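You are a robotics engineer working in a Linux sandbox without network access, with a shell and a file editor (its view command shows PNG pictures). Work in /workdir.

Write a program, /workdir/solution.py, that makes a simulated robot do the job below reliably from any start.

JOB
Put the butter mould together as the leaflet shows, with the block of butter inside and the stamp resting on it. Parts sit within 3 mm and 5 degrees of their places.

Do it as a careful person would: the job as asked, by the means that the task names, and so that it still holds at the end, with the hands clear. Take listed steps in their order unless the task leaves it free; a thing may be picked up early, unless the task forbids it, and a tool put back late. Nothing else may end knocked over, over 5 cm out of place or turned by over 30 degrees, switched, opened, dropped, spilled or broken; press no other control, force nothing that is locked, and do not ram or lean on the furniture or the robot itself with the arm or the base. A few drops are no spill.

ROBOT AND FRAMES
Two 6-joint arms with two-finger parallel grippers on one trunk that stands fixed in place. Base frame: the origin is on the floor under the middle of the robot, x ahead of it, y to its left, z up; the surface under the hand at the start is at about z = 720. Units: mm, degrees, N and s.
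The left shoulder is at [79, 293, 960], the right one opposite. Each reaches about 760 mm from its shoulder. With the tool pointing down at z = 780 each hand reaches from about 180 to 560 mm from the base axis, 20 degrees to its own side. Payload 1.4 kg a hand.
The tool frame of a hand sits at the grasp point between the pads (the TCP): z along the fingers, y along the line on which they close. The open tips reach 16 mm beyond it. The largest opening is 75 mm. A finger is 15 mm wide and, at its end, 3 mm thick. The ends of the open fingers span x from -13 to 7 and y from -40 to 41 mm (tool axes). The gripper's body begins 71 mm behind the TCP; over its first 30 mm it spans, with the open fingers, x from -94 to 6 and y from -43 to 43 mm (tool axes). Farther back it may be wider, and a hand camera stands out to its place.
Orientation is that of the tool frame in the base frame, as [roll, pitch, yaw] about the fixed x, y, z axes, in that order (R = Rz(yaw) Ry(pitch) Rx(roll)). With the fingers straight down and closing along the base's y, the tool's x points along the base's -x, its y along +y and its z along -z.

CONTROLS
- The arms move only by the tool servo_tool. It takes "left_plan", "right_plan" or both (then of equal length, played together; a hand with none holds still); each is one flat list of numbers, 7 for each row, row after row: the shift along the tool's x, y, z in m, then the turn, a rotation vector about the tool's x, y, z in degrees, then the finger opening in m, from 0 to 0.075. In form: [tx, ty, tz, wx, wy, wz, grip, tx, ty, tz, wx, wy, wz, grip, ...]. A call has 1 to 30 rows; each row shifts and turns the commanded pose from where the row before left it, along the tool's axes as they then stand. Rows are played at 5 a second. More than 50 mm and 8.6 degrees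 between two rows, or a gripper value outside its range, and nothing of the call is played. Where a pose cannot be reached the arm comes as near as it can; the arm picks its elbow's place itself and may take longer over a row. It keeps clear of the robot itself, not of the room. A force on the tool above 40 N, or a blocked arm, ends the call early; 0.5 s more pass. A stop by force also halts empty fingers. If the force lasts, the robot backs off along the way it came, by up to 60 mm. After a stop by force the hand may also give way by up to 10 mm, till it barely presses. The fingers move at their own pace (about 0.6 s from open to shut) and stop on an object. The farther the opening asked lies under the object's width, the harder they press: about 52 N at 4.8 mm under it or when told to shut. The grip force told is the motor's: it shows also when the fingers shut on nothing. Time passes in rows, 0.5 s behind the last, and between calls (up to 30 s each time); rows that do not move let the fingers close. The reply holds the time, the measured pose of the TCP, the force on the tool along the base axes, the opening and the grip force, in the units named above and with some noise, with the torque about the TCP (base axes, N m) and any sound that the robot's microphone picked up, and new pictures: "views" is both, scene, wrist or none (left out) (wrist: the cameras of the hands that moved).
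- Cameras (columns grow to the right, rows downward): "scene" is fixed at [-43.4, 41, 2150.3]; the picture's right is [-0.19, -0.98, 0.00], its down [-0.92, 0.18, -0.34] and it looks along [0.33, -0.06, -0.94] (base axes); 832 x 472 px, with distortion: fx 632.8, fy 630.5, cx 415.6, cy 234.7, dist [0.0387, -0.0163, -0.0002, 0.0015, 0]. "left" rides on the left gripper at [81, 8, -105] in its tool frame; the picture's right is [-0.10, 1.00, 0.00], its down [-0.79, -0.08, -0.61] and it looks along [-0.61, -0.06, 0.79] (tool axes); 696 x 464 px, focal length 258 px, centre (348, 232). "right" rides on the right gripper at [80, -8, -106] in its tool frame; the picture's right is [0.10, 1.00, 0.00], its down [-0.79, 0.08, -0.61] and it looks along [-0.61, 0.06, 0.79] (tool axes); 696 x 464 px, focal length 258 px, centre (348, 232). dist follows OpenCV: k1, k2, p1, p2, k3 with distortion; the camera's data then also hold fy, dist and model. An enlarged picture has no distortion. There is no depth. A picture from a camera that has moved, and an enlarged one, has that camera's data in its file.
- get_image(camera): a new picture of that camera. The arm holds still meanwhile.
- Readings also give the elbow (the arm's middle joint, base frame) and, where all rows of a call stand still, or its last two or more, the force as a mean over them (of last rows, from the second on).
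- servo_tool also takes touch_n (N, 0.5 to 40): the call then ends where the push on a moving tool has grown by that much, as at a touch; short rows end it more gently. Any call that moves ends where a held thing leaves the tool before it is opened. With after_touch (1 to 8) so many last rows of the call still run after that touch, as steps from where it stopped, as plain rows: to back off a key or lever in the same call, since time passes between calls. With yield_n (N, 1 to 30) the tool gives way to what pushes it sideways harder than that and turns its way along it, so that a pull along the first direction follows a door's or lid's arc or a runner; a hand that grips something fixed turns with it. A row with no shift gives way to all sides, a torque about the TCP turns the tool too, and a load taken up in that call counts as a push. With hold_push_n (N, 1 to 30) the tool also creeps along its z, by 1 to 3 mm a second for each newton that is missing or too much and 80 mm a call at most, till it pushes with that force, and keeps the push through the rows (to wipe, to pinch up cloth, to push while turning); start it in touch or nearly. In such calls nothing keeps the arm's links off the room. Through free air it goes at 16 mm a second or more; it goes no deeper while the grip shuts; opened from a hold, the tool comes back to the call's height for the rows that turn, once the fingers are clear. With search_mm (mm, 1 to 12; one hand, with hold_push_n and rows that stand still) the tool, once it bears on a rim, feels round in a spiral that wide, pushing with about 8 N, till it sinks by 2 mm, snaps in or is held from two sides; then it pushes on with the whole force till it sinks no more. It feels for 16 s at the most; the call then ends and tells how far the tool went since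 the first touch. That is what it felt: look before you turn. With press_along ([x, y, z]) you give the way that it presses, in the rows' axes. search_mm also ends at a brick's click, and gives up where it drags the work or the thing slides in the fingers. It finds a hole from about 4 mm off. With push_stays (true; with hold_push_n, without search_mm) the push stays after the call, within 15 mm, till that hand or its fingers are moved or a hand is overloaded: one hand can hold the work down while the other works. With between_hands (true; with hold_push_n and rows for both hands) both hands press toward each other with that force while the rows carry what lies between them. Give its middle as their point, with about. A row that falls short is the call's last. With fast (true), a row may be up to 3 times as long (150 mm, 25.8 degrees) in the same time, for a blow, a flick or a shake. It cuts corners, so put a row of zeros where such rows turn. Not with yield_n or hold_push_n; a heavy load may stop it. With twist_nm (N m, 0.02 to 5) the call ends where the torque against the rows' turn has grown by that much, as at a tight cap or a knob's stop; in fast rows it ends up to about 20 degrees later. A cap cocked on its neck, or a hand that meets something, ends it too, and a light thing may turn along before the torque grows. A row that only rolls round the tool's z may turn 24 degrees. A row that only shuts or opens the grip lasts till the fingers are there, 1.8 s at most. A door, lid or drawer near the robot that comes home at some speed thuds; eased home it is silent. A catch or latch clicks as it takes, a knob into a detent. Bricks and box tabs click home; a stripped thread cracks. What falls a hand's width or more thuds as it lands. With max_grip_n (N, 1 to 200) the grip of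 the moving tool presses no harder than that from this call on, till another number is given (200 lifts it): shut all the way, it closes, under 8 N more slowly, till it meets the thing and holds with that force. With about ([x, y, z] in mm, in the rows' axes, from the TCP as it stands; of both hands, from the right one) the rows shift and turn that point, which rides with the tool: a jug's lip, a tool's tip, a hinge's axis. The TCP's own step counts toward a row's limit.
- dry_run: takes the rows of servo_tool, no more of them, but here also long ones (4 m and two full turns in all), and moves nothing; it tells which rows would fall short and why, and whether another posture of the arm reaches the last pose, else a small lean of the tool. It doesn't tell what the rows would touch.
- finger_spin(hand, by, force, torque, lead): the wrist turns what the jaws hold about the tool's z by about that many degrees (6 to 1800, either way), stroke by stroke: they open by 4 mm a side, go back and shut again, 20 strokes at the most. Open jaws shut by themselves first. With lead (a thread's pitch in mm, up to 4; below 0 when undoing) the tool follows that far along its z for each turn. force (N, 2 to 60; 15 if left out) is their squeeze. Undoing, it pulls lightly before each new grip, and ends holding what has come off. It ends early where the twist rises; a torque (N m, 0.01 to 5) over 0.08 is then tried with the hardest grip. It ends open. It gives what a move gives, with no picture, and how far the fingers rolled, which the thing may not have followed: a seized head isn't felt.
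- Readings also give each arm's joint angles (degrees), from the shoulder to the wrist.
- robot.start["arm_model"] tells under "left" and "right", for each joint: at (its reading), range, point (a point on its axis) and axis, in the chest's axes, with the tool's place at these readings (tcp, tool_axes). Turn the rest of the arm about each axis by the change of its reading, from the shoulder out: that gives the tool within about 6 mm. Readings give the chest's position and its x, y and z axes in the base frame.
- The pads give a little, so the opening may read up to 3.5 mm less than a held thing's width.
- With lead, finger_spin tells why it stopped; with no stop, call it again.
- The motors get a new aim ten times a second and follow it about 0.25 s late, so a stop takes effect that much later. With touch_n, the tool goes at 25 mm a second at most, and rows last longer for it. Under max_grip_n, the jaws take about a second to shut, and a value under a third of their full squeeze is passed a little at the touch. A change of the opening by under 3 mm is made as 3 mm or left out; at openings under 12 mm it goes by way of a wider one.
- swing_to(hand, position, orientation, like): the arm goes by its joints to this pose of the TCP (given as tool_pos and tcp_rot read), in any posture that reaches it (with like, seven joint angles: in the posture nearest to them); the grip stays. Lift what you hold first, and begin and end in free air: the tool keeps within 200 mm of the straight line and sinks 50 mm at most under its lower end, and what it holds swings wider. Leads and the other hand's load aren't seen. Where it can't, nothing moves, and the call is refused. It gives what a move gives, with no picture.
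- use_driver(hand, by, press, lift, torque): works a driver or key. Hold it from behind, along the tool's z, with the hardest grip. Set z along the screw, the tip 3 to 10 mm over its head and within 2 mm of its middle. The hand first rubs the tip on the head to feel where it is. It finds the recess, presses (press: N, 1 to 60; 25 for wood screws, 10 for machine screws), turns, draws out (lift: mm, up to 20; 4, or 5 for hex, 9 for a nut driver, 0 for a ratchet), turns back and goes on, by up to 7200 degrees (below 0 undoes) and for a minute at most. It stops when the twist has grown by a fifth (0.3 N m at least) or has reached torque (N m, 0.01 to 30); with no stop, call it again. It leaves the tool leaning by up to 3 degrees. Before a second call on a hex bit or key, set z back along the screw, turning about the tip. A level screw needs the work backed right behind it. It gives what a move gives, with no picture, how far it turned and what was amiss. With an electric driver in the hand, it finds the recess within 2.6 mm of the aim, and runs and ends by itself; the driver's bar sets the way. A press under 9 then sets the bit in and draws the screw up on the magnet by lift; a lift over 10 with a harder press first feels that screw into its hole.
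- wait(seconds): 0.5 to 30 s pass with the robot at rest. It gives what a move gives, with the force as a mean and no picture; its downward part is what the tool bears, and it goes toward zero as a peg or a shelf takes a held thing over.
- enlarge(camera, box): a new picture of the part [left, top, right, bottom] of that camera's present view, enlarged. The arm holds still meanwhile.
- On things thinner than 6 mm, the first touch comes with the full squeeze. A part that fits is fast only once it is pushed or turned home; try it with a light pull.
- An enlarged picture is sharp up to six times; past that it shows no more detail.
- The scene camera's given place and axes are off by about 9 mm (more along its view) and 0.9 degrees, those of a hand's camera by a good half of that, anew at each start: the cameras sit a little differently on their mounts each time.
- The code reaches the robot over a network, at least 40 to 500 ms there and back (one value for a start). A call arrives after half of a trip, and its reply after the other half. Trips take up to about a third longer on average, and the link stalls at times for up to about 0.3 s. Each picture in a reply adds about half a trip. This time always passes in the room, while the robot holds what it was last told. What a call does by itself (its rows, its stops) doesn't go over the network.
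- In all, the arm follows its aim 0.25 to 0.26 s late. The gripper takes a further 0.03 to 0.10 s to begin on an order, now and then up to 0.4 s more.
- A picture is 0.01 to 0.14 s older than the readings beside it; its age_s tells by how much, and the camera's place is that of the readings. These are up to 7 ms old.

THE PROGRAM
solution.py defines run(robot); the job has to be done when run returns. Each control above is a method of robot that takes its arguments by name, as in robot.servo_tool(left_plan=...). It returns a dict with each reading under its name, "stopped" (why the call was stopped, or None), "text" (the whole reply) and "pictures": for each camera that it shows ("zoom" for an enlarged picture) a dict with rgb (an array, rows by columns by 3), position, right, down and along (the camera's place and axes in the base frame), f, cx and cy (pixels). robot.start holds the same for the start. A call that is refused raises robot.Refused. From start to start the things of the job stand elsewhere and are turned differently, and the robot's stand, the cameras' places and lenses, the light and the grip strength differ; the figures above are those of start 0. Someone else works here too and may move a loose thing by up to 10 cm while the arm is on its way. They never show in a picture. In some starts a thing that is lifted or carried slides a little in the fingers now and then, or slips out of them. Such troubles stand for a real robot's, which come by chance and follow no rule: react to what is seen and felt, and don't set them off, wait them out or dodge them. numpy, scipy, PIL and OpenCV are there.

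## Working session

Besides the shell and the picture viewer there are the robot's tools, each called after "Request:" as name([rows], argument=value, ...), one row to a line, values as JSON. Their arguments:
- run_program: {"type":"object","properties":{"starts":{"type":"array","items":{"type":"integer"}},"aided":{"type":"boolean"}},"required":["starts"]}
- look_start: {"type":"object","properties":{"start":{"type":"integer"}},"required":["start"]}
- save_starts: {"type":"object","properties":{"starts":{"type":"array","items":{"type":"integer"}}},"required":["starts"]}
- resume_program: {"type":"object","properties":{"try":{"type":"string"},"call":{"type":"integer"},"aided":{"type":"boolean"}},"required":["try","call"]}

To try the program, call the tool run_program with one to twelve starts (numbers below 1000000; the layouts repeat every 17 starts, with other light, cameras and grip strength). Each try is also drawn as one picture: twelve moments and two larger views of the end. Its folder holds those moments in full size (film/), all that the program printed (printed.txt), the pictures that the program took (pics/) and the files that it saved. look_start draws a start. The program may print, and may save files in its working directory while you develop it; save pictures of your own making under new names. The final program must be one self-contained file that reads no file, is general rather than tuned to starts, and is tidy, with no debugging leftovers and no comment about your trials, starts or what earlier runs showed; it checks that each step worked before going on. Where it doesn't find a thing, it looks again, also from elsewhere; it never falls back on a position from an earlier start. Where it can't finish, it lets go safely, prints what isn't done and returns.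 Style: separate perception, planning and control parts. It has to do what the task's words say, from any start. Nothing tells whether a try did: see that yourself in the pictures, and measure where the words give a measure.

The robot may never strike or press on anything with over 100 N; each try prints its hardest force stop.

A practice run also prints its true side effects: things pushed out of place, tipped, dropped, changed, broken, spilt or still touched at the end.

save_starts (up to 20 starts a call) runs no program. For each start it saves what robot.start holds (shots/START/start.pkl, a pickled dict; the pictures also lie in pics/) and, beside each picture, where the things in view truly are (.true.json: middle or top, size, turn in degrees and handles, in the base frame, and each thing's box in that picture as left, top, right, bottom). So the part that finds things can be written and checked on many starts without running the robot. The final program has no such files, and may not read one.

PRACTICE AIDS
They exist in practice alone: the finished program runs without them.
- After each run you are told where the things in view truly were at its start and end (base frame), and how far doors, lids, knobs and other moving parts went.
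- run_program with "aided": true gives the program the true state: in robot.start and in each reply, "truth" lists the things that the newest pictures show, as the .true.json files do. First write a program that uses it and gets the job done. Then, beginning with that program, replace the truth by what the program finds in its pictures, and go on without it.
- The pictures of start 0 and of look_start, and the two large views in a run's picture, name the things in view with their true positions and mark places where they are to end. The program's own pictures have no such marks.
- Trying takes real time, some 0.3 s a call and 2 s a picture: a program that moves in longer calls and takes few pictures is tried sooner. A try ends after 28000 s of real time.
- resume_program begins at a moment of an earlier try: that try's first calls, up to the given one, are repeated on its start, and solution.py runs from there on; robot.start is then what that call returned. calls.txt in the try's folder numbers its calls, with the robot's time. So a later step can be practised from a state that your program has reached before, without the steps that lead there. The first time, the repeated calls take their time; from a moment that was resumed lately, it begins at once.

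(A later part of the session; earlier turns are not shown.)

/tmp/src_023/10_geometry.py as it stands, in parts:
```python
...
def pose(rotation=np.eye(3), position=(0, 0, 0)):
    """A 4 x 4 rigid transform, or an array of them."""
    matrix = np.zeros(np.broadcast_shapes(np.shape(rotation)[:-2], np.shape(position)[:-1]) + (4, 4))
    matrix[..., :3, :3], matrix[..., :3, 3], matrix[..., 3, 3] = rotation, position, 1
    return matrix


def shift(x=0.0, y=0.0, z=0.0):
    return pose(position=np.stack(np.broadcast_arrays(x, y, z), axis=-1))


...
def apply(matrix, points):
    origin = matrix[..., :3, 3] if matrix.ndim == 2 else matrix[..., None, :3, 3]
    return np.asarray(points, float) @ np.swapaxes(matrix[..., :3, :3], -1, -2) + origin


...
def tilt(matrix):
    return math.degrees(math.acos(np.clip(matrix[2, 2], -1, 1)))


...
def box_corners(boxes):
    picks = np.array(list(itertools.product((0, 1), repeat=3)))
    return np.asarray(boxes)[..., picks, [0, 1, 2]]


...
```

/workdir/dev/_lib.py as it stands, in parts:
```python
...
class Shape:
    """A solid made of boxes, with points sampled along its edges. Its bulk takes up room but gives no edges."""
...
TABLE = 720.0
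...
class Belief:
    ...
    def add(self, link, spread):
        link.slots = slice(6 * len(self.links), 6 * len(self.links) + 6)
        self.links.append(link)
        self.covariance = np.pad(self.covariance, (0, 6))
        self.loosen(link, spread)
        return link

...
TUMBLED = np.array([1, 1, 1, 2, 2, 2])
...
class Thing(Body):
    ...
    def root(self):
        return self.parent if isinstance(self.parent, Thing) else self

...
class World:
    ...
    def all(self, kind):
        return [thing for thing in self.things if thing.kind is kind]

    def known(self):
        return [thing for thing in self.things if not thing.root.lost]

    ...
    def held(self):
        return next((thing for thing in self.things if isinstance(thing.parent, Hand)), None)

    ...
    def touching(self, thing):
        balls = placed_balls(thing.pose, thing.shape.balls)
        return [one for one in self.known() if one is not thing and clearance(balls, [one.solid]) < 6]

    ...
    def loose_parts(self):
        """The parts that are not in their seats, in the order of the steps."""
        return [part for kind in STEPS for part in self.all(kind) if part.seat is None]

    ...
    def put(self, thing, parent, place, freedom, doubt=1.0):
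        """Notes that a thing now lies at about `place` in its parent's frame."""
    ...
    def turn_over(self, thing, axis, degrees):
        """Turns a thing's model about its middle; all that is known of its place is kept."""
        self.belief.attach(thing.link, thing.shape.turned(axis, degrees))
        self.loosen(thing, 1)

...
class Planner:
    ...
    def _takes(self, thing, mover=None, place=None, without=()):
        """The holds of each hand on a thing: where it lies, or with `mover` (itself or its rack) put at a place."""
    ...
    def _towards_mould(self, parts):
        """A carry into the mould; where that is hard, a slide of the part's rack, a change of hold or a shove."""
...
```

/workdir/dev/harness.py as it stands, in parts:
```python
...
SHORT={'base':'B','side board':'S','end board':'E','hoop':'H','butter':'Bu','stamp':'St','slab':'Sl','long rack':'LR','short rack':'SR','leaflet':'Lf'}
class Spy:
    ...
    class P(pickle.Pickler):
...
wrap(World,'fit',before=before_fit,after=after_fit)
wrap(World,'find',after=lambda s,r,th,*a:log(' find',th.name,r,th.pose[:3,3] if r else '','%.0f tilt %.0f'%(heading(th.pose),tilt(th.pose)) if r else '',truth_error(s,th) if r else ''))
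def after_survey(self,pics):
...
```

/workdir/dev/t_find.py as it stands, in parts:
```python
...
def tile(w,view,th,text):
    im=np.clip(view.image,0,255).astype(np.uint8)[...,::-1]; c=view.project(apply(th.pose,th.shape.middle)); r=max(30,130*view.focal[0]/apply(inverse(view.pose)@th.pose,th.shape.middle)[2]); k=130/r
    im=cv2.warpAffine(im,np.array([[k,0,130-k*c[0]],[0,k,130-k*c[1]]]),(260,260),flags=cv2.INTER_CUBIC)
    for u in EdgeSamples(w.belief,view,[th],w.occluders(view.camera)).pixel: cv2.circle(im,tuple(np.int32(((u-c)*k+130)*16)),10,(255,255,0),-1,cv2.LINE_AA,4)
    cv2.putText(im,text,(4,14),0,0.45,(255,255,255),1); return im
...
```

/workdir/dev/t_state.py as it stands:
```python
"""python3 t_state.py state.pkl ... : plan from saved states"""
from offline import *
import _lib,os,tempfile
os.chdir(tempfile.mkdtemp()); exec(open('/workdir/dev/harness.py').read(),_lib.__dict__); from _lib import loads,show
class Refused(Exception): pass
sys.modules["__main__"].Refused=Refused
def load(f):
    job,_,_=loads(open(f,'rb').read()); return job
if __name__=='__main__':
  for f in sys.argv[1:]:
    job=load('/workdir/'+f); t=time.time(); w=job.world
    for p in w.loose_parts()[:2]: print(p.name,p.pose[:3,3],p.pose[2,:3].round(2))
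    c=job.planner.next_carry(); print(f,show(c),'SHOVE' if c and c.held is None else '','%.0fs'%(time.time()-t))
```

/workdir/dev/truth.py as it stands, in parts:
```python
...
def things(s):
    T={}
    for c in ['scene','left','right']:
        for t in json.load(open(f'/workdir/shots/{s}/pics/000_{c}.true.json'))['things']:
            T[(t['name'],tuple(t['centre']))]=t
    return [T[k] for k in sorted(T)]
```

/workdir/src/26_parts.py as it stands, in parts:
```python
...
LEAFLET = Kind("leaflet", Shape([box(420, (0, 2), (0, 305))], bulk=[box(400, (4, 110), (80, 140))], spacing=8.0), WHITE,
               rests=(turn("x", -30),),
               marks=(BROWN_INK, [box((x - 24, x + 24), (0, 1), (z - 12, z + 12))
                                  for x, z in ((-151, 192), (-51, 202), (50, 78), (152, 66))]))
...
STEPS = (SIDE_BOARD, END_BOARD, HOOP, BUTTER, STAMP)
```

View /tmp/m.png

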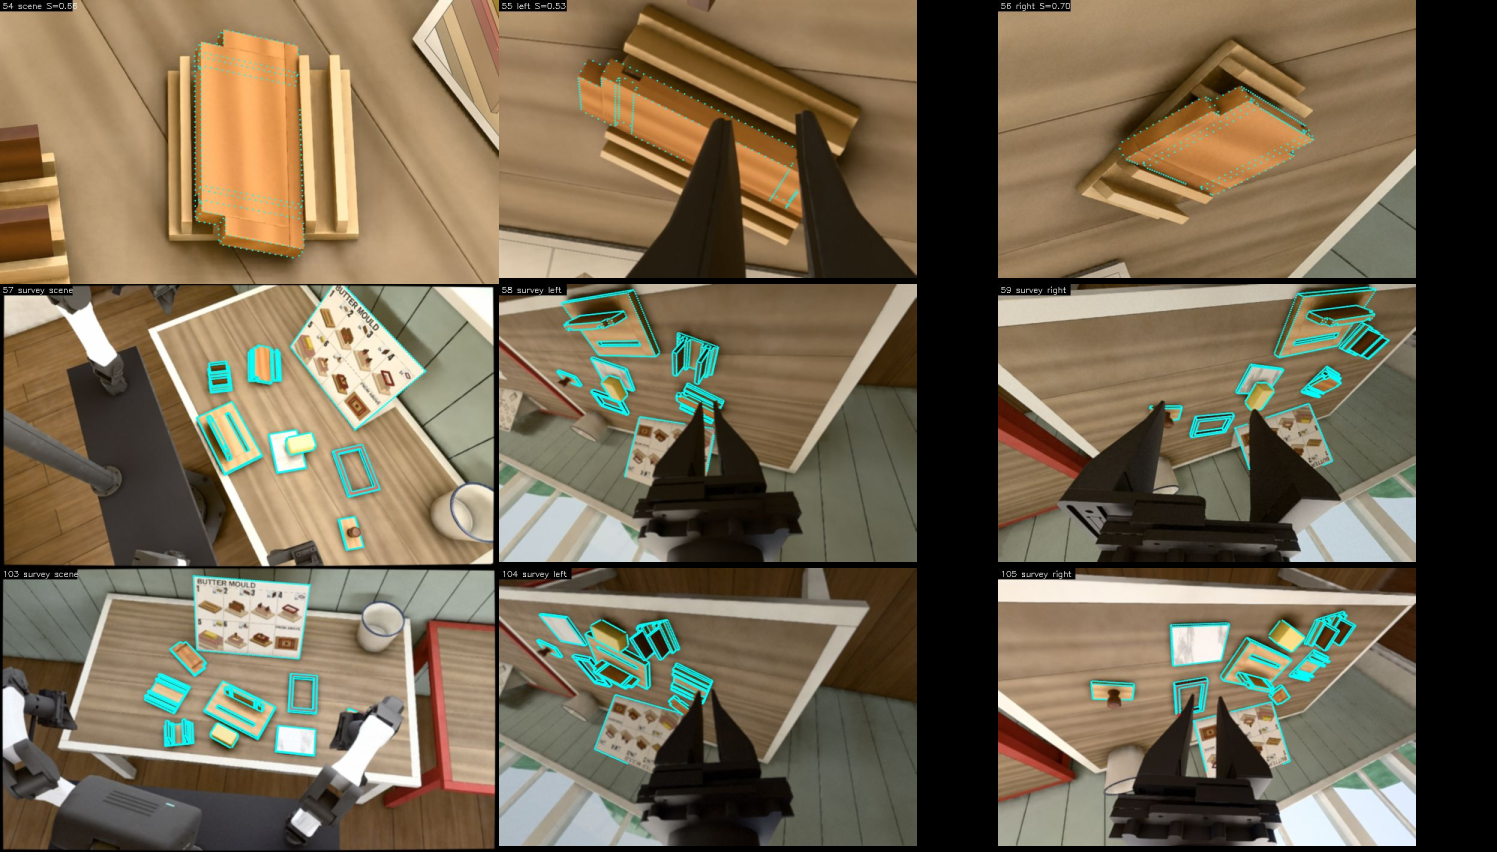

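```bash
cd /workdir && for f in runs/0[23]*/log.txt; do awk -v f=$f '/taken, width/{t=$1} /left the tool/{s=$0; want=1; print f, t, substr($0,1,70)} want&&/ find .* True/{print "      ",$0; want=0}' $f; done; python3 -c "import mujoco" ; python3 -c "import pybullet"; cat src/20_shape.py
```

```text
runs/022_start10/log.txt [260 [302 598s] STOP servo_tool stopped in row 9 (left hand): the held thin
runs/022_start10/log.txt [260 [302 598s] MISHAP the left arm was stopped: stopped in row 9 (left han
       [323 640s]  find butter True [ 341.4 -186.6  729.7] -172 tilt 2 (-3,2,-0)
runs/022_start4/log.txt [234 [235 461s] STOP servo_tool stopped in row 7 (right hand): the held thi
       [243 471s]  find hoop True [ 516.3 -158.1  725.6] -17 tilt 4 (-3,-6,1)
runs/022_start9/log.txt [44 [45 109s] STOP servo_tool stopped in row 17 (left hand): the held thin
       [67 155s]  find side board True [419.1  67.7 720.3] -16 tilt 2 <-13,-28,5>
runs/023_start1/log.txt [35 [36 65s] STOP servo_tool stopped in row 4 (left hand): the held thing 
       [46 75s]  find side board True [530.8 277.8 734.8] -113 tilt 98 (8,1,0)
runs/023_start10/log.txt [251 [252 480s] STOP servo_tool stopped in row 26 (left hand): the held thi
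       [260 487s]  find butter True [ 333.6 -161.7  729.3] 175 tilt 17 (-2,1,0)
runs/023_start11/log.txt [78 [79 245s] STOP servo_tool stopped in row 5 (left hand): the held thing
       [89 254s]  find side board True [612.4 176.9 728.1] -67 tilt 0 (2,-1,0)
runs/023_start11/log.txt [180 [187 500s] STOP servo_tool stopped in row 1 (right hand): the held thi
       [197 510s]  find side board True [390.8 -94.5 755.5] 73 tilt 116 <1,1,0>
runs/023_start3/log.txt [240 [241 432s] STOP servo_tool stopped in row 5 (right hand): the held thi
       [251 443s]  find hoop True [ 632.  -238.   719.1] -100 tilt 0 (4,2,-1)
runs/023_start3/log.txt [272 [273 490s] STOP servo_tool stopped in row 1 (right hand): the held thi
       [283 504s]  find hoop True [ 634.  -235.6  719. ] -99 tilt 0 (4,2,-1)
runs/023_start3/log.txt [344 [345 621s] STOP servo_tool stopped in row 6 (right hand): the held thi
       [353 625s]  find butter True [ 380.4 -499.   719.4] 42 tilt 1 (5,-2,-1)
runs/023_start3/log.txt [422 [423 748s] STOP servo_tool stopped in row 7 (right hand): the held thi
       [433 757s]  find stamp True [ 572.3 -467.8  720.7] -70 tilt 0 (5,0,1)
runs/026_start0/log.txt  [41 57s] STOP servo_tool stopped in row 1 (right hand): the held thing
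runs/026_start0/log.txt  [43 60s] STOP servo_tool stopped in row 1 (right hand): the held thing
runs/026_start10/log.txt  [39 56s] STOP servo_tool stopped in row 1 (right hand): the held thing
runs/026_start10/log.txt  [41 58s] STOP servo_tool stopped in row 1 (right hand): the held thing
runs/026_start10/log.txt  [45 62s] STOP servo_tool stopped in row 1 (right hand): the held thing
runs/026_start5/log.txt  [41 56s] STOP servo_tool stopped in row 1 (right hand): the held thing
runs/026_start5/log.txt  [57 74s] STOP servo_tool stopped in row 1 (right hand): the held thing
runs/026_start5/log.txt  [59 76s] STOP servo_tool stopped in row 1 (right hand): the held thing
runs/028_start10/log.txt  [37 52s] STOP servo_tool stopped in row 1 (right hand): the held thing
runs/028_start10/log.txt  [43 59s] STOP servo_tool stopped in row 1 (right hand): the held thing
runs/028_start10/log.txt  [49 66s] STOP servo_tool stopped in row 1 (right hand): the held thing
runs/028_start10/log.txt  [55 73s] STOP servo_tool stopped in row 1 (right hand): the held thing
runs/028_start10/log.txt  [61 80s] STOP servo_tool stopped in row 1 (right hand): the held thing
runs/028_start10/log.txt  [65 84s] STOP servo_tool stopped in row 1 (right hand): the held thing
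runs/028_start5/log.txt  [37 48s] STOP servo_tool stopped in row 1 (right hand): the held thing
runs/028_start5/log.txt  [39 50s] STOP servo_tool stopped in row 1 (right hand): the held thing
runs/028_start5/log.txt  [45 56s] STOP servo_tool stopped in row 1 (right hand): the held thing
runs/028_start5/log.txt  [51 63s] STOP servo_tool stopped in row 1 (right hand): the held thing
runs/028_start5/log.txt  [53 65s] STOP servo_tool stopped in row 1 (right hand): the held thing
runs/029_start0/log.txt  [31 43s] STOP servo_tool stopped in row 2 (right hand): the held thing
runs/029_start0/log.txt  [33 45s] STOP servo_tool stopped in row 3 (right hand): the held thing
runs/029_start0/log.txt  [36 49s] STOP servo_tool stopped in row 2 (right hand): the held thing
runs/029_start0/log.txt  [41 56s] STOP servo_tool stopped in row 1 (right hand): the held thing
runs/029_start10/log.txt  [63 91s] STOP servo_tool stopped in row 3 (right hand): the held thing
runs/029_start11/log.txt  [53 68s] STOP servo_tool stopped in row 3 (right hand): the held thing
runs/030_start0/log.txt  [45 71s] STOP servo_tool stopped in row 1 (right hand): the held thing
runs/031_start0/log.txt  [39 57s] STOP servo_tool stopped in row 3 (right hand): the held thing
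runs/031_start17/log.txt  [39 60s] STOP servo_tool stopped in row 3 (right hand): the held thing
runs/032_start0/log.txt  [28 42s] STOP servo_tool stopped in row 3 (right hand): the held thing
runs/032_start0/log.txt  [31 48s] STOP servo_tool stopped in row 2 (right hand): the held thing
runs/032_start0/log.txt  [33 51s] STOP servo_tool stopped in row 2 (right hand): the held thing
runs/032_start0/log.txt  [43 72s] STOP servo_tool stopped in row 3 (right hand): the held thing
runs/032_start0/log.txt  [46 79s] STOP servo_tool stopped in row 2 (right hand): the held thing
runs/032_start0/log.txt  [58 101s] STOP servo_tool stopped in row 2 (right hand): the held thin
runs/032_start0/log.txt  [61 109s] STOP servo_tool stopped in row 2 (right hand): the held thin
runs/032_start0/log.txt  [63 113s] STOP servo_tool stopped in row 2 (right hand): the held thin
runs/032_start11/log.txt  [49 76s] STOP servo_tool stopped in row 2 (right hand): the held thing
runs/032_start11/log.txt  [54 86s] STOP servo_tool stopped in row 3 (right hand): the held thing
runs/032_start11/log.txt  [67 113s] STOP servo_tool stopped in row 3 (right hand): the held thin
runs/032_start17/log.txt  [31 48s] STOP servo_tool stopped in row 3 (right hand): the held thing
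runs/032_start17/log.txt  [33 52s] STOP servo_tool stopped in row 3 (right hand): the held thing
runs/032_start21/log.txt  [37 67s] STOP servo_tool stopped in row 3 (right hand): the held thing
runs/032_start21/log.txt  [39 71s] STOP servo_tool stopped in row 2 (right hand): the held thing
runs/032_start21/log.txt  [42 78s] STOP servo_tool stopped in row 3 (right hand): the held thing
runs/032_start21/log.txt  [49 93s] STOP servo_tool stopped in row 2 (right hand): the held thing
runs/032_start21/log.txt  [59 115s] STOP servo_tool stopped in row 3 (right hand): the held thin
runs/032_start26/log.txt  [29 45s] STOP servo_tool stopped in row 3 (right hand): the held thing
runs/032_start26/log.txt  [42 69s] STOP servo_tool stopped in row 3 (right hand): the held thing
runs/037_start45/log.txt [551 [552 1009s] STOP servo_tool stopped in row 5 (right hand): the held th
       [562 1019s]  find stamp True [ 504.7 -536.3  721.2] -78 tilt 1 (-3,-5,1)
runs/037_start45/log.txt [576 [577 1049s] STOP servo_tool stopped in row 6 (right hand): the held th
       [587 1057s]  find stamp True [ 506.9 -534.6  721.3] 115 tilt 1 (-3,-5,1)
runs/037_start48/log.txt [82 [83 178s] STOP servo_tool stopped in row 5 (right hand): the held thin
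       [111 229s]  find side board True [603.1 185.4 748.2] -110 tilt 79 (2,-2,1)
runs/038_start50/log.txt [465 [509 961s] STOP servo_tool stopped in row 2 (right hand): the held thi
runs/039_start103/log.txt [279 [280 523s] STOP servo_tool stopped in row 6 (right hand): the held thi
       [290 532s]  find stamp True [ 592.  -430.1  720.2] 77 tilt 0 
runs/039_start110/log.txt [297 [324 727s] STOP servo_tool stopped in row 3 (right hand): the held thi
runs/039_start110/log.txt [381 [382 831s] STOP servo_tool stopped in row 5 (right hand): the held thi
       [392 839s]  find stamp True [ 399.1 -544.8  720.3] -66 tilt 0 
runs/039_start114/log.txt [253 [280 487s] STOP servo_tool stopped in row 3 (right hand): the held thi
runs/039_start115/log.txt [491 [492 987s] STOP servo_tool stopped in row 4 (right hand): the held thi
       [501 992s]  find stamp True [ 397.7 -394.3  720.3] -148 tilt 0 
# ----------------------------------------------------------------------------
# Models of the robot and of the parts
# ----------------------------------------------------------------------------

class Shape:
    """A solid made of boxes, with points sampled along its edges. Its bulk takes up room but gives no edges."""

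    def __init__(self, boxes, bulk=(), radius=0.0, spacing=4.0):
        self.boxes, self.bulk = np.array(boxes), np.array(bulk)
        self.solid = np.array(list(boxes) + list(bulk))
        self.radius, self.spacing = radius, spacing
        self.corners = box_corners(self.solid).reshape(-1, 3)
        self.middle = (self.corners.min(axis=0) + self.corners.max(axis=0)) / 2
        self.balls = fill_with_balls(self.solid)
        samples = [sample for axis in range(3) for sample in self._edges_along(axis, spacing)]
        self.points, self.along, self.face_a, self.face_b, self.convex, self.edge = (
            np.array(column) for column in zip(*samples))
        self.edge = np.unique(self.edge, axis=0, return_inverse=True)[1].ravel()

    def squeezed(self, axis, width):
        """The same shape, pressed together along one axis."""
        boxes, sides = self.boxes.copy(), self.boxes[..., axis]
        boxes[..., axis] = sides.mean() + (sides - sides.mean()) * min(width / np.ptp(sides), 1)
        return Shape(boxes, self.bulk, self.radius, self.spacing)

    def turned(self, axis, degrees):
        """A turn about its middle."""
        return shift(*self.middle) @ turn(axis, degrees) @ shift(*-self.middle)

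    def surface(self, count, rng):
        """Points spread evenly over its outside, and the normals there."""
        sizes = self.solid[:, 1] - self.solid[:, 0]
        areas = (sizes.prod(axis=1, keepdims=True) / sizes).ravel()
        owner, axis = np.divmod(rng.choice(len(areas), 4 * count, p=areas / areas.sum()), 3)
        normals = np.eye(3)[axis] * rng.choice((-1, 1), (len(axis), 1))
        low, high = self.solid[owner].swapaxes(0, 1)
        points = np.clip(rng.uniform(low, high) + sizes.max() * normals, low, high)
        first_owner = np.argmax([box_distance(one[None], points) < 1e-6 for one in self.solid], axis=0)
        keep = np.flatnonzero((first_owner == owner) & (box_distance(self.solid, points + 0.01 * normals) > 0))[:count]
        return points[keep], normals[keep]

    def _edges_along(self, axis, spacing):
        """Where one, or three, of the four quadrants round a grid line are solid, it is an edge."""
        along, across, upward = np.roll(np.eye(3), -axis, axis=0)
        cuts = [np.unique(self.boxes @ direction) for direction in (along, across, upward)]
        signs = np.array([(1, 1), (1, -1), (-1, 1), (-1, -1)])
        for b, c in itertools.product(cuts[1], cuts[2]):
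            origin = b * across + c * upward
            probes = origin + 0.01 * signs @ np.array([across, upward])
            spans = [(low, high, tuple(box_distance(self.boxes, probes + along * (low + high) / 2) < 0))
                     for low, high in zip(cuts[0], cuts[0][1:])]
            for filled, run in itertools.groupby(spans, key=lambda span: span[2]):
                if sum(filled) not in (1, 3):
                    continue
                run, convex = list(run), sum(filled) == 1
                low, high = run[0][0] + self.radius + 1, run[-1][1] - self.radius - 1
                out = -signs[filled.index(True)] if convex else signs[filled.index(False)]
                count = max(2, round((high - low) / spacing))
                for t in low + (np.arange(count) + 0.5) / count * (high - low):
                    yield origin + t * along, along, out[0] * across, out[1] * upward, convex, (axis, b, c, low)

    def edges_from(self, eye):
        """The edge samples that face `eye`: their indices, their places, and which are outline."""
        rays = eye - self.points
        front_a, front_b = (rays * self.face_a).sum(1) > 0, (rays * self.face_b).sum(1) > 0
        facing = np.where(self.convex, front_a | front_b, front_a & front_b)
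        outline, points = front_a != front_b, self.points
        if self.radius:
            bisector = self.face_a + self.face_b
            sideways = np.cross(rays, self.along)
            sideways *= np.sign((sideways * bisector).sum(1, keepdims=True))
            normal = np.where(outline[:, None], sideways, bisector)
            normal /= np.linalg.norm(normal, axis=1, keepdims=True) + 1e-9
            points = points + self.radius * (normal - bisector)
        index = np.flatnonzero(facing)
        return index, points[index], outline[index]

Traceback (most recent call last):
  File "<string>", line 1, in <module>
    import pybullet
ModuleNotFoundError: No module named 'pybullet'
```

```bash
cd /workdir && cat src/10_geometry.py | sed -n 1,105p; cat > dev/fall.py <<'E'
"""A crude rigid-body drop, to get plausible resting poses offline."""
from t_state import *
from scipy.spatial.transform import Rotation as Ro
def sdf(boxes,p):
    """depth (>0 inside) and outward normal for points p (...,3) against the union of boxes"""
    best=np.zeros(p.shape[:-1]); nrm=np.zeros(p.shape)
    for lo,hi in boxes:
        d=np.concatenate([p-lo,hi-p],-1); dep=d.min(-1); m=dep>best
        if m.any():
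            k=d[m].argmin(-1); nrm[m]=np.r_[-np.eye(3),np.eye(3)][k]; best[m]=dep[m]
    return best,nrm
def fall(shape,places,vel,spin,solids,T=1.6,dt=4e-4,mu=0.5):
    N=len(places); com=shape.middle; size=np.ptp(shape.corners,axis=0); I=(size@size-size**2)/12
    full=Shape(shape.solid,spacing=5.0); P=np.vstack([np.unique(shape.corners,axis=0),full.points[full.convex]])-com
    Q=np.vstack([apply(f,np.unique(box_corners(b).reshape(-1,3),axis=0)) for f,b in solids]); Q=Q[Q[:,2]>TABLE+2]
    R=places[:,:3,:3].copy(); x=apply(places,com[None])[:,0]; v=vel.copy(); w=spin.copy(); own=shape.solid-com
    for it in range(int(T/dt)):
        pts=x[:,None]+P@R.transpose(0,2,1); C=[]
        i,j=np.nonzero(pts[...,2]<TABLE); C.append((i,pts[i,j],TABLE-pts[i,j,2],np.tile([0,0,1.],(len(i),1))))
        for f,b in solids:
            loc=(pts-f[:3,3])@f[:3,:3]; i,j=np.nonzero(((loc>b[:,0].min(0))&(loc<b[:,1].max(0))).all(-1))
            if len(i):
                bb=b.copy(); bb[:,0,2]-=30*(bb[:,0,2]==0)
                d,n=sdf(bb,loc[i,j]); m=d>0; C.append((i[m],pts[i,j][m],d[m],n[m]@f[:3,:3].T))
        loc=(Q[None]-x[:,None])@R; i,j=np.nonzero((np.abs(loc)<size/2).all(-1))
        if len(i):
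            d,n=sdf(own,loc[i,j]); m=d>0; C.append((i[m],Q[j][m],d[m],-np.einsum('nij,nj->ni',R[i[m]],n[m])))
        i,p,d,n=[np.concatenate(c) for c in zip(*C)]; F=np.zeros((N,3)); M=np.zeros((N,3))
        if len(i):
            r=p-x[i]; u=v[i]+np.cross(w[i],r); un=(u*n).sum(1); ut=u-un[:,None]*n; share=1/np.bincount(i,minlength=N)[i]
            fn=np.maximum(1.2e5*d-330*un,0)*share; sp=np.linalg.norm(ut,axis=1)+1e-9
            f=fn[:,None]*n-(np.minimum(mu*fn,500*sp*share)/sp)[:,None]*ut
            np.add.at(F,i,f); np.add.at(M,i,np.cross(r,f))
        v+=dt*(F+(0,0,-9810)); wb=np.einsum('nji,nj->ni',R,w); wb+=dt*(np.einsum('nji,nj->ni',R,M)-np.cross(wb,I*wb))/I
        w=np.einsum('nij,nj->ni',R,wb); x+=dt*v; R=Ro.from_rotvec(dt*w).as_matrix()@R
    return pose(R,x)@shift(*-com)
if __name__=='__main__':
    out=[]
    for d in sorted(glob.glob('/workdir/runs/039_start*')):
        seen=set()
        for f in sorted(glob.glob(d+'/state_*.pkl'))[1:]:
            job=load(f); w=job.world
            if w.held() or not w.loose_parts() or any(p.root.lost for p in w.loose_parts()) or len(w.loose_parts()) in seen: continue
            seen.add(len(w.loose_parts())); part=w.loose_parts()[0]; rng=np.random.default_rng(len(out)); N=10 if part.kind in STEPS[:2] else 5
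            way=(w.base.pose-part.pose)[:3,3]*(1,1,0); share=rng.random(N)**2.5
            wob=pose(Ro.from_rotvec(rng.normal(size=(N,3))*(0.08,0.08,0.2)*(1+3*share[:,None]*(0,0,1))).as_matrix())
            at=part.pose[:3,3]+share[:,None]*way+rng.normal(size=(N,3))*(15,15,0)+(0,0,1)*rng.uniform(70,130,(N,1))
            pl=shift(*at.T)@wob@pose(part.pose[:3,:3])
            solids=[t.solid for t in w.known() if t is not part and np.linalg.norm((t.pose[:2,3]-at[:,:2]),axis=1).min()<(420 if t.kind is LEAFLET else 250)]
            t=time.time(); rest=fall(part.shape,pl,way/np.linalg.norm(way)*rng.uniform(0,120,(N,1)),rng.normal(size=(N,3))*0.8,solids,T=1.2)
            out+=[(f,w.things.index(part),r) for r in rest]
            print(f[-28:],part.name,'%.0fs'%(time.time()-t),[int(tilt(r)) for r in rest],[int(apply(r,part.shape.middle)[2]-720) for r in rest],flush=True)
            pickle.dump(out,open('/workdir/dev/fallen.pkl','wb'))
E
cd dev && timeout 560 python3 fall.py
```

```text
# ----------------------------------------------------------------------------
# Geometry
# ----------------------------------------------------------------------------

def pose(rotation=np.eye(3), position=(0, 0, 0)):
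    """A 4 x 4 rigid transform, or an array of them."""
    matrix = np.zeros(np.broadcast_shapes(np.shape(rotation)[:-2], np.shape(position)[:-1]) + (4, 4))
    matrix[..., :3, :3], matrix[..., :3, 3], matrix[..., 3, 3] = rotation, position, 1
    return matrix


def shift(x=0.0, y=0.0, z=0.0):
    return pose(position=np.stack(np.broadcast_arrays(x, y, z), axis=-1))


def turn(axis, degrees):
    """A turn about the x, y or z axis."""
    i, j = {"x": (1, 2), "y": (2, 0), "z": (0, 1)}[axis]
    cos, sin = np.cos(np.radians(degrees)), np.sin(np.radians(degrees))
    matrix = np.broadcast_to(np.eye(4), np.shape(degrees) + (4, 4)).copy()
    matrix[..., i, i], matrix[..., i, j], matrix[..., j, i], matrix[..., j, j] = cos, -sin, sin, cos
    return matrix


def inverse(matrix):
    back = np.swapaxes(matrix[..., :3, :3], -1, -2)
    return pose(back, -(back @ matrix[..., :3, 3:])[..., 0])


def apply(matrix, points):
    origin = matrix[..., :3, 3] if matrix.ndim == 2 else matrix[..., None, :3, 3]
    return np.asarray(points, float) @ np.swapaxes(matrix[..., :3, :3], -1, -2) + origin


def from_twist(twist):
    """The transform of a shift (mm) and a rotation vector (degrees)."""
    return pose(cv2.Rodrigues(np.radians(np.asarray(twist[3:], float)))[0], twist[:3])


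def to_twist(matrix):
    return np.r_[matrix[:3, 3], Rotation.from_matrix(matrix[:3, :3]).as_rotvec(degrees=True)]


def adjoint(matrix):
    """Carries small twists from the frame `matrix` to the frame it is given in."""
    x, y, z = np.radians(matrix[:3, 3])
    result = np.zeros((6, 6))
    result[:3, :3] = result[3:, 3:] = matrix[:3, :3]
    result[:3, 3:] = np.array([[0, -z, y], [z, 0, -x], [-y, x, 0]]) @ matrix[:3, :3]
    return result


def between(start, end, fraction):
    return start @ from_twist(to_twist(inverse(start) @ end) * fraction)


def offset(place, home):
    """How far (mm) and by how many degrees one place lies off another."""
    twist = to_twist(inverse(home) @ place)
    return np.array([np.linalg.norm(twist[:3]), np.linalg.norm(twist[3:])])


def heading(matrix):
    return math.degrees(math.atan2(matrix[1, 0], matrix[0, 0]))


def tilt(matrix):
    return math.degrees(math.acos(np.clip(matrix[2, 2], -1, 1)))


def box(x, y, z):
    """A box from its three (low, high) ranges; a single number is a centred width."""
    return np.array([(-r / 2, r / 2) if np.isscalar(r) else sorted(r) for r in (x, y, z)], float).T


def box_corners(boxes):
    picks = np.array(list(itertools.product((0, 1), repeat=3)))
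    return np.asarray(boxes)[..., picks, [0, 1, 2]]


def box_distance(boxes, points):
    """The distance of each point from the nearest box (negative inside)."""
    beyond = np.maximum(boxes[:, 0] - points[:, None], points[:, None] - boxes[:, 1])
    outside = np.linalg.norm(np.maximum(beyond, 0), axis=2)
    return (outside + np.minimum(beyond.max(axis=2), 0)).min(axis=1)


def fill_with_balls(boxes):
    """Balls (x, y, z, radius) that fill some boxes."""
    balls = []
    for low, high in boxes:
        radius = (high - low).min() / 2
        spans = [np.linspace(a + radius, b - radius, 1 + math.ceil((b - a - 2 * radius) / max(1.5 * radius, 14)))
                 for a, b in zip(low, high)]
        balls += [centre + (radius,) for centre in itertools.product(*spans)]
    return np.array(balls)


def first_hits(boxes, eye, points):
    """What share of each sight line from `eye` to `points` lies in front of all boxes."""
    step = points - eye
    step[np.abs(step) < 1e-9] = 1e-9
    ends = (boxes - eye)[None] / step[:, None, None]
    enter, leave = ends.min(axis=2).max(axis=2), ends.max(axis=2).min(axis=2)
    return np.where((enter < leave) & (leave > 0), enter, 1.0).min(axis=1, initial=1.0)
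s/039_start103/state_022.pkl side board 4s [90, 0, 0, 89, 3, 90, 47, 83, 101, 102] [28, 58, 42, 29, 39, 27, 51, 9, 21, 25]
s/039_start103/state_061.pkl side board 4s [90, 90, 90, 96, 88, 89, 3, 90, 3, 90] [27, 29, 5, 9, 24, 29, 39, 5, 40, 27]
s/039_start103/state_097.pkl end board 2s [45, 90, 45, 89, 119, 98, 90, 25, 0, 90] [39, 4, 48, 29, 19, 9, 31, 51, 29, 4]
s/039_start103/state_137.pkl end board 2s [79, 0, 105, 59, 179, 0, 74, 90, 0, 0] [20, 29, 17, 25, 29, 52, 17, 4, 29, 29]
s/039_start103/state_192.pkl hoop 3s [30, 25, 54, 0, 22] [42, 44, 61, 7, 40]
s/039_start103/state_226.pkl butter 1s [0, 9, 90, 90, 0] [32, 30, 43, 43, 32]
s/039_start103/state_267.pkl stamp 2s [103, 6, 0, 8, 0] [20, 34, 28, 107, 28]
s/039_start104/state_077.pkl side board 3s [95, 2, 89, 110, 71, 88, 90, 90, 90, 112] [26, 57, 18, 18, 16, 28, 5, 27, 5, 27]
s/039_start104/state_159.pkl end board 2s [90, 90, 89, 98, 43, 0, 86, 90, 90, 0] [11, 4, 4, 18, 95, 29, 9, 4, 4, 37]
s/039_start104/state_214.pkl end board 2s [90, 90, 81, 120, 92, 90, 89, 71, 90, 113] [4, 4, 16, 19, 16, 4, 86, 87, 4, 18]
s/039_start104/state_291.pkl hoop 3s [0, 0, 0, 0, 43] [7, 7, 7, 7, 41]
s/039_start104/state_332.pkl butter 1s [7, 0, 0, 0, 0] [28, 22, 22, 22, 22]
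s/039_start104/state_386.pkl stamp 2s [6, 122, 0, 0, 0] [33, 28, 28, 28, 28]
s/039_start105/state_049.pkl side board 3s [37, 108, 90, 89, 90, 90, 89, 90, 85, 101] [76, 22, 29, 29, 27, 5, 18, 52, 21, 26]
s/039_start105/state_096.pkl end board 2s [90, 89, 0, 90, 89, 0, 16, 0, 90, 0] [4, 4, 29, 4, 4, 29, 43, 29, 8, 29]
s/039_start105/state_145.pkl end board 2s [90, 90, 117, 0, 0, 0, 90, 66, 74, 0] [4, 4, 18, 29, 54, 29, 4, 41, 18, 29]
s/039_start105/state_193.pkl hoop 2s [0, 0, 0, 0, 13] [7, 7, 7, 7, 19]
s/039_start105/state_232.pkl butter 2s [0, 0, 90, 0, 0] [22, 22, 24, 104, 22]
s/039_start105/state_278.pkl stamp 1s [0, 0, 0, 0, 0] [28, 28, 28, 28, 28]
s/039_start106/state_066.pkl side board 3s [3, 89, 38, 90, 89, 84, 90, 97, 90, 126] [39, 29, 33, 29, 18, 28, 29, 18, 5, 37]
s/039_start106/state_135.pkl end board 2s [90, 90, 90, 64, 89, 60, 89, 114, 0, 90] [4, 4, 4, 19, 47, 21, 29, 16, 38, 31]
s/039_start106/state_181.pkl end board 2s [74, 96, 89, 89, 102, 90, 73, 40, 89, 179] [20, 8, 4, 87, 37, 4, 19, 62, 87, 52]
s/039_start106/state_249.pkl hoop 2s [14, 8, 0, 0, 0] [22, 19, 7, 7, 7]
s/039_start106/state_286.pkl butter 1s [0, 0, 0, 0, 0] [22, 22, 22, 22, 22]
s/039_start107/state_023.pkl side board 3s [106, 77, 65, 42, 60, 89, 28, 69, 81, 0] [23, 29, 23, 33, 39, 29, 50, 27, 28, 34]
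s/039_start107/state_054.pkl side board 3s [71, 99, 89, 0, 94, 99, 70, 77, 103, 91] [25, 27, 29, 59, 30, 26, 25, 20, 27, 29]
s/039_start107/state_099.pkl end board 2s [0, 97, 113, 86, 90, 90, 0, 90, 64, 89] [111, 8, 20, 19, 20, 28, 37, 28, 18, 86]
s/039_start107/state_139.pkl end board 2s [89, 109, 33, 0, 90, 59, 90, 0, 96, 107] [4, 17, 89, 51, 28, 42, 28, 37, 17, 20]
s/039_start107/state_183.pkl hoop 3s [3, 0, 12, 0, 17] [13, 7, 88, 7, 35]
s/039_start107/state_220.pkl butter 2s [0, 14, 12, 32, 0] [22, 34, 101, 101, 22]
s/039_start107/state_266.pkl stamp 2s [0, 0, 0, 0, 103] [38, 28, 28, 28, 20]
s/039_start108/state_022.pkl side board 3s [0, 102, 90, 90, 0, 109, 90, 0, 92, 90] [34, 25, 5, 5, 34, 17, 5, 34, 24, 5]
s/039_start108/state_070.pkl side board 3s [90, 95, 90, 72, 90, 90, 72, 96, 0, 0] [5, 9, 29, 27, 29, 5, 26, 18, 34, 42]
s/039_start108/state_122.pkl end board 2s [23, 0, 63, 50, 89, 90, 0, 156, 112, 90] [51, 29, 17, 48, 4, 31, 38, 40, 19, 29]
s/039_start108/state_166.pkl end board 2s [0, 0, 89, 115, 89, 90, 89, 90, 90, 0] [29, 51, 4, 18, 29, 4, 4, 29, 4, 29]
s/039_start108/state_208.pkl hoop 3s [0, 5, 4, 5, 29] [73, 15, 14, 14, 51]
s/039_start108/state_243.pkl butter 2s [0, 0, 0, 0, 0] [22, 22, 104, 22, 22]
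s/039_start108/state_308.pkl stamp 1s [0, 0, 0, 0, 0] [28, 28, 28, 28, 28]
s/039_start109/state_034.pkl side board 4s [101, 110, 110, 97, 66, 86, 35, 83, 89, 179] [25, 17, 19, 27, 27, 29, 39, 21, 29, 34]
s/039_start109/state_094.pkl side board 4s [89, 87, 88, 3, 69, 90, 118, 5, 90, 97] [17, 19, 22, 40, 26, 21, 34, 42, 5, 20]
s/039_start109/state_149.pkl end board 2s [89, 90, 0, 89, 89, 0, 97, 90, 89, 89] [4, 4, 29, 4, 86, 29, 19, 4, 4, 8]
s/039_start109/state_209.pkl end board 2s [90, 97, 70, 89, 89, 61, 59, 95, 90, 90] [4, 8, 18, 4, 28, 27, 20, 19, 28, 28]
s/039_start109/state_262.pkl hoop 3s [0, 25, 0, 24, 56] [7, 30, 7, 29, 74]
s/039_start109/state_296.pkl butter 2s [180, 0, 89, 83, 28] [22, 22, 30, 30, 102]
s/039_start109/state_349.pkl stamp 2s [0, 6, 103, 0, 0] [38, 33, 20, 28, 38]
s/039_start110/state_076.pkl side board 4s [119, 89, 5, 5, 90, 89, 87, 70, 83, 118] [22, 30, 43, 49, 29, 30, 29, 32, 24, 70]
s/039_start110/state_144.pkl end board 2s [90, 90, 60, 90, 98, 75, 62, 62, 0, 110] [4, 23, 18, 4, 18, 23, 38, 42, 29, 17]
s/039_start110/state_215.pkl end board 2s [0, 62, 3, 90, 90, 36, 90, 90, 0, 114] [29, 20, 38, 4, 4, 44, 4, 4, 29, 17]
s/039_start110/state_285.pkl hoop 3s [0, 0, 0, 51, 0] [7, 7, 7, 71, 7]
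s/039_start110/state_314.pkl butter 2s [0, 89, 0, 0, 24] [22, 24, 22, 104, 100]
s/039_start110/state_367.pkl stamp 2s [9, 110, 103, 6, 0] [37, 25, 20, 34, 28]
s/039_start111/state_039.pkl side board 4s [110, 90, 0, 72, 90, 89, 90, 48, 52, 73] [17, 28, 56, 20, 27, 29, 27, 35, 42, 27]
s/039_start111/state_079.pkl side board 3s [90, 90, 77, 0, 90, 87, 90, 89, 94, 90] [27, 29, 25, 56, 29, 29, 5, 29, 25, 29]
s/039_start111/state_124.pkl end board 2s [90, 89, 107, 0, 90, 112, 0, 90, 55, 90] [4, 17, 18, 29, 4, 16, 29, 4, 25, 4]
s/039_start111/state_176.pkl end board 2s [0, 115, 89, 90, 89, 90, 90, 90, 84, 115] [29, 19, 4, 4, 4, 4, 4, 31, 9, 17]
s/039_start111/state_224.pkl hoop 2s [3, 0, 0, 0, 0] [13, 7, 7, 7, 7]
s/039_start111/state_256.pkl butter 2s [0, 0, 0, 179, 7] [104, 22, 22, 22, 28]
s/039_start111/state_299.pkl stamp 2s [0, 0, 7, 0, 0] [38, 28, 35, 38, 38]
s/039_start113/state_034.pkl side board 4s [77, 96, 0, 62, 105, 65, 0, 90, 26, 0] [27, 41, 56, 26, 20, 19, 56, 29, 33, 56]
s/039_start113/state_080.pkl side board 3s [90, 83, 90, 90, 95, 70, 112, 104, 71, 1] [29, 9, 5, 27, 18, 17, 27, 27, 24, 35]
s/039_start113/state_138.pkl end board 2s [76, 90, 16, 112, 109, 74, 58, 63, 0, 56] [16, 4, 43, 18, 17, 19, 23, 17, 29, 81]
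s/039_start113/state_203.pkl end board 2s [90, 89, 89, 89, 83, 90, 90, 121, 1, 57] [18, 4, 28, 54, 20, 4, 31, 60, 111, 42]
s/039_start113/state_259.pkl hoop 3s [0, 0, 8, 0, 0] [7, 7, 22, 7, 7]
s/039_start113/state_303.pkl butter 1s [179, 168, 179, 27, 16] [22, 27, 22, 31, 35]
s/039_start113/state_365.pkl stamp 2s [122, 91, 0, 0, 11] [28, 25, 38, 28, 33]
s/039_start114/state_042.pkl side board 4s [108, 1, 9, 90, 0, 104, 96, 54, 99, 109] [16, 35, 50, 27, 34, 26, 9, 46, 18, 17]
s/039_start114/state_085.pkl side board 4s [90, 0, 90, 120, 0, 90, 90, 4, 0, 90] [5, 58, 27, 23, 34, 5, 27, 41, 34, 5]
s/039_start114/state_126.pkl end board 2s [90, 90, 89, 98, 90, 31, 32, 89, 18, 179] [4, 4, 4, 9, 16, 50, 39, 4, 51, 29]
s/039_start114/state_179.pkl end board 2s [89, 90, 0, 0, 90, 90, 112, 103, 0, 90] [87, 4, 38, 29, 28, 4, 16, 19, 38, 31]
s/039_start114/state_238.pkl hoop 3s [0, 45, 0, 39, 40] [7, 42, 7, 77, 61]
s/039_start114/state_270.pkl butter 2s [0, 167, 46, 169, 54] [22, 27, 100, 30, 103]
s/039_start114/state_318.pkl stamp 1s [0, 0, 0, 103, 0] [28, 28, 28, 20, 28]
s/039_start115/state_043.pkl side board 4s [109, 48, 5, 49, 102, 101, 87, 90, 0, 90] [17, 56, 41, 38, 21, 20, 19, 5, 56, 27]
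s/039_start115/state_107.pkl side board 3s [0, 112, 0, 110, 89, 69, 90, 93, 67, 87] [34, 26, 42, 20, 29, 17, 29, 25, 25, 29]
s/039_start115/state_167.pkl end board 2s [89, 0, 89, 89, 89, 89, 90, 114, 97, 90] [19, 37, 28, 4, 4, 28, 4, 18, 35, 31]
s/039_start115/state_252.pkl end board 2s [102, 114, 82, 90, 70, 179, 90, 73, 0, 115] [16, 17, 25, 82, 15, 29, 17, 17, 51, 17]
s/039_start115/state_389.pkl hoop 3s [0, 0, 60, 33, 38] [7, 7, 54, 58, 49]
s/039_start115/state_426.pkl butter 1s [0, 179, 0, 0, 0] [22, 22, 22, 22, 22]
s/039_start115/state_479.pkl stamp 2s [0, 0, 0, 0, 0] [28, 28, 28, 28, 28]
```

```bash
cd /workdir && cat > dev/t_fall.py <<'E'
"""python3 t_fall.py mode kind [part/of]: planner on fallen poses"""
from t_state import *
import collections
cases=pickle.load(open('/workdir/dev/fallen.pkl','rb'))
def case(i):
    f,k,rest=cases[i]; job=load(f); w=job.world; part=w.things[k]; part.handled=True
    w.put(part,None,rest,TUMBLED)
    if part.kind.reversible and part.pose[:3,2]@(-0.5,0,1)<-0.1: w.turn_over(part,'y',180)
    return job,w,part
def on(w,part): return '+'.join(_lib.SHORT[t.name] for t in w.touching(part))
def describe(c):
    if c.thing is None: return 'NO WAY'
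    return '%s %s %.0f %s'%(_lib.SHORT[c.thing.name],c.side[0],c.cost,'SEAT' if c.place is None else 'SHOVE' if c.held is None else 'AIR' if c.sequel else 'TABLE')
if __name__=='__main__':
  mode,kinds=sys.argv[1],sys.argv[2].split(','); tally=collections.Counter(); only=set(map(int,sys.argv[3:]))
  for i in range(len(cases)):
    if only and i not in only: continue
    job,w,part=case(i); P=job.planner
    if _lib.SHORT[part.name] not in kinds: continue
    t=time.time(); best=min(h.cost.min() for h in P._takes(part).values()); s=''
    if mode=='all' or mode=='rest' and not np.isfinite(best): s=describe(P._towards_mould([part]))
    tally[part.name,bool(np.isfinite(best)),s.split(' ')[-1]]+=1
    if mode=='all' or not np.isfinite(best): print(i,part.name,apply(part.pose,part.shape.middle).round(),'tilt %.0f'%tilt(part.pose),on(w,part),'take %.0f'%best,s,'%.0fs'%(time.time()-t),flush=True)
  print(sorted(tally.items()))
E
cd dev && export OMP_NUM_THREADS=1 && (timeout 570 python3 t_fall.py rest S > /tmp/fs.txt 2>&1 & timeout 570 python3 t_fall.py rest E,H,Bu,St > /tmp/fe.txt 2>&1; wait); cat /tmp/fs.txt /tmp/fe.txt
```

```text
Traceback (most recent call last):
  File "/workdir/dev/t_fall.py", line 19, in <module>
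    if _lib.SHORT[part.name] not in kinds: continue
       ^^^^
NameError: name '_lib' is not defined
Traceback (most recent call last):
  File "/workdir/dev/t_fall.py", line 19, in <module>
    if _lib.SHORT[part.name] not in kinds: continue
       ^^^^
NameError: name '_lib' is not defined
```

```bash
cd /workdir/dev && sed -i 's/^import collections/import collections,_lib/' t_fall.py && export OMP_NUM_THREADS=1 && (timeout 570 python3 t_fall.py rest S > /tmp/fs.txt 2>&1 & sleep 3; timeout 565 python3 t_fall.py rest E,H,Bu,St > /tmp/fe.txt 2>&1; wait); cat /tmp/fs.txt /tmp/fe.txt
```

```text
13 side board [662. 200. 730.] tilt 97 LR+Lf take inf NO WAY 4s
57 side board [789.  86. 738.] tilt 90 B take inf NO WAY 5s
58 side board [781. 131. 738.] tilt 111 LR take inf NO WAY 5s
59 side board [749. 102. 737.] tilt 72 B take inf NO WAY 5s
61 side board [829.  66. 726.] tilt 90  take inf NO WAY 5s
62 side board [649. -55. 748.] tilt 90 B take inf S r 28 SHOVE 7s
63 side board [825. 122. 726.] tilt 90 LR take inf NO WAY 4s
64 side board [765. 102. 748.] tilt 113 B+LR take inf NO WAY 5s
105 side board [649. 191. 726.] tilt 90 Lf take inf NO WAY 5s
185 side board [504. 349. 744.] tilt 106 LR take inf S l 31 SHOVE 5s
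201 side board [503. 343. 745.] tilt 71 LR take inf S l 28 SHOVE 4s
241 side board [640. 307. 745.] tilt 102 LR take inf NO WAY 5s
250 side board [770. 242. 726.] tilt 90 LR take inf NO WAY 4s
295 side board [629. 296. 745.] tilt 102 LR take inf NO WAY 6s
296 side board [708. 307. 738.] tilt 110 LR take inf NO WAY 6s
300 side board [626. 280. 750.] tilt 86 LR+S take inf NO WAY 7s
301 side board [612. 285. 760.] tilt 35 LR+S take inf NO WAY 7s
303 side board [625. 303. 750.] tilt 90 LR+S take inf NO WAY 7s
304 side board [598.  13. 755.] tilt 180  take inf S l 10 SHOVE 8s
308 side board [627. 201. 760.] tilt 4 LR take inf S l 12 SHOVE 7s
309 side board [605. 293. 746.] tilt 69 LR take inf S l 34 SHOVE 5s
313 side board [725. 307. 726.] tilt 90  take inf NO WAY 5s
351 side board [667.  47. 750.] tilt 90 LR take inf S l 25 SHOVE 5s
354 side board [649. -39. 749.] tilt 90 B+LR take inf S l 24 SHOVE 6s
402 side board [523. 137. 756.] tilt 48 LR+S take inf S l 26 SHOVE 6s
411 side board [635. 113. 726.] tilt 90 LR take inf NO WAY 4s
464 side board [694.  47. 739.] tilt 95 LR take inf S l 39 SHOVE 7s
468 side board [647. 163. 745.] tilt 72 LR take inf NO WAY 5s
563 side board [731.   3. 758.] tilt 50 LR+S take inf NO WAY 6s
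564 side board [809. -55. 741.] tilt 102 LR take inf NO WAY 6s
573 side board [709.  93. 740.] tilt 110 LR+SR take inf NO WAY 5s
574 side board [741.  20. 750.] tilt 90 LR take inf NO WAY 6s
576 side board [734. -28. 750.] tilt 90 LR take inf NO WAY 8s
578 side board [678. -22. 745.] tilt 68 LR take inf NO WAY 6s
579 side board [730.  21. 750.] tilt 87 LR take inf NO WAY 6s
[(('side board', False, 'SHOVE'), 10), (('side board', False, 'WAY'), 25), (('side board', True, ''), 165)]
27 end board [335.  49. 771.] tilt 25 B+S take inf NO WAY 2s
69 end board [632. -10. 815.] tilt 43 S+S take inf E l 17 SHOVE 5s
71 end board [583. 135. 730.] tilt 86 B+SR take inf E l 21 SHOVE 3s
96 stamp [ 428. -183.  748.] tilt 123  take inf St r 5 SHOVE 9s
128 end board [630.  57. 738.] tilt 75 B take inf E r 31 SHOVE 4s
172 end board [487.  29. 783.] tilt 41 B+S take inf NO WAY 2s
483 end board [ 463. -101.  774.] tilt 90 B+S take inf NO WAY 2s
500 stamp [ 462. -561.  748.] tilt 123  take inf St r 19 SHOVE 3s
527 end board [211. 145. 725.] tilt 90  take inf NO WAY 1s
531 end board [271. 162. 759.] tilt 33 SR+E take inf E l 20 SHOVE 2s
536 end board [176. 157. 725.] tilt 90  take inf NO WAY 1s
584 end board [591. -36. 725.] tilt 90  take inf E r 17 SHOVE 4s
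[(('butter', True, ''), 60), (('end board', False, 'SHOVE'), 5), (('end board', False, 'WAY'), 5), (('end board', True, ''), 230), (('hoop', True, ''), 60), (('stamp', False, 'SHOVE'), 2), (('stamp', True, ''), 53)]
```

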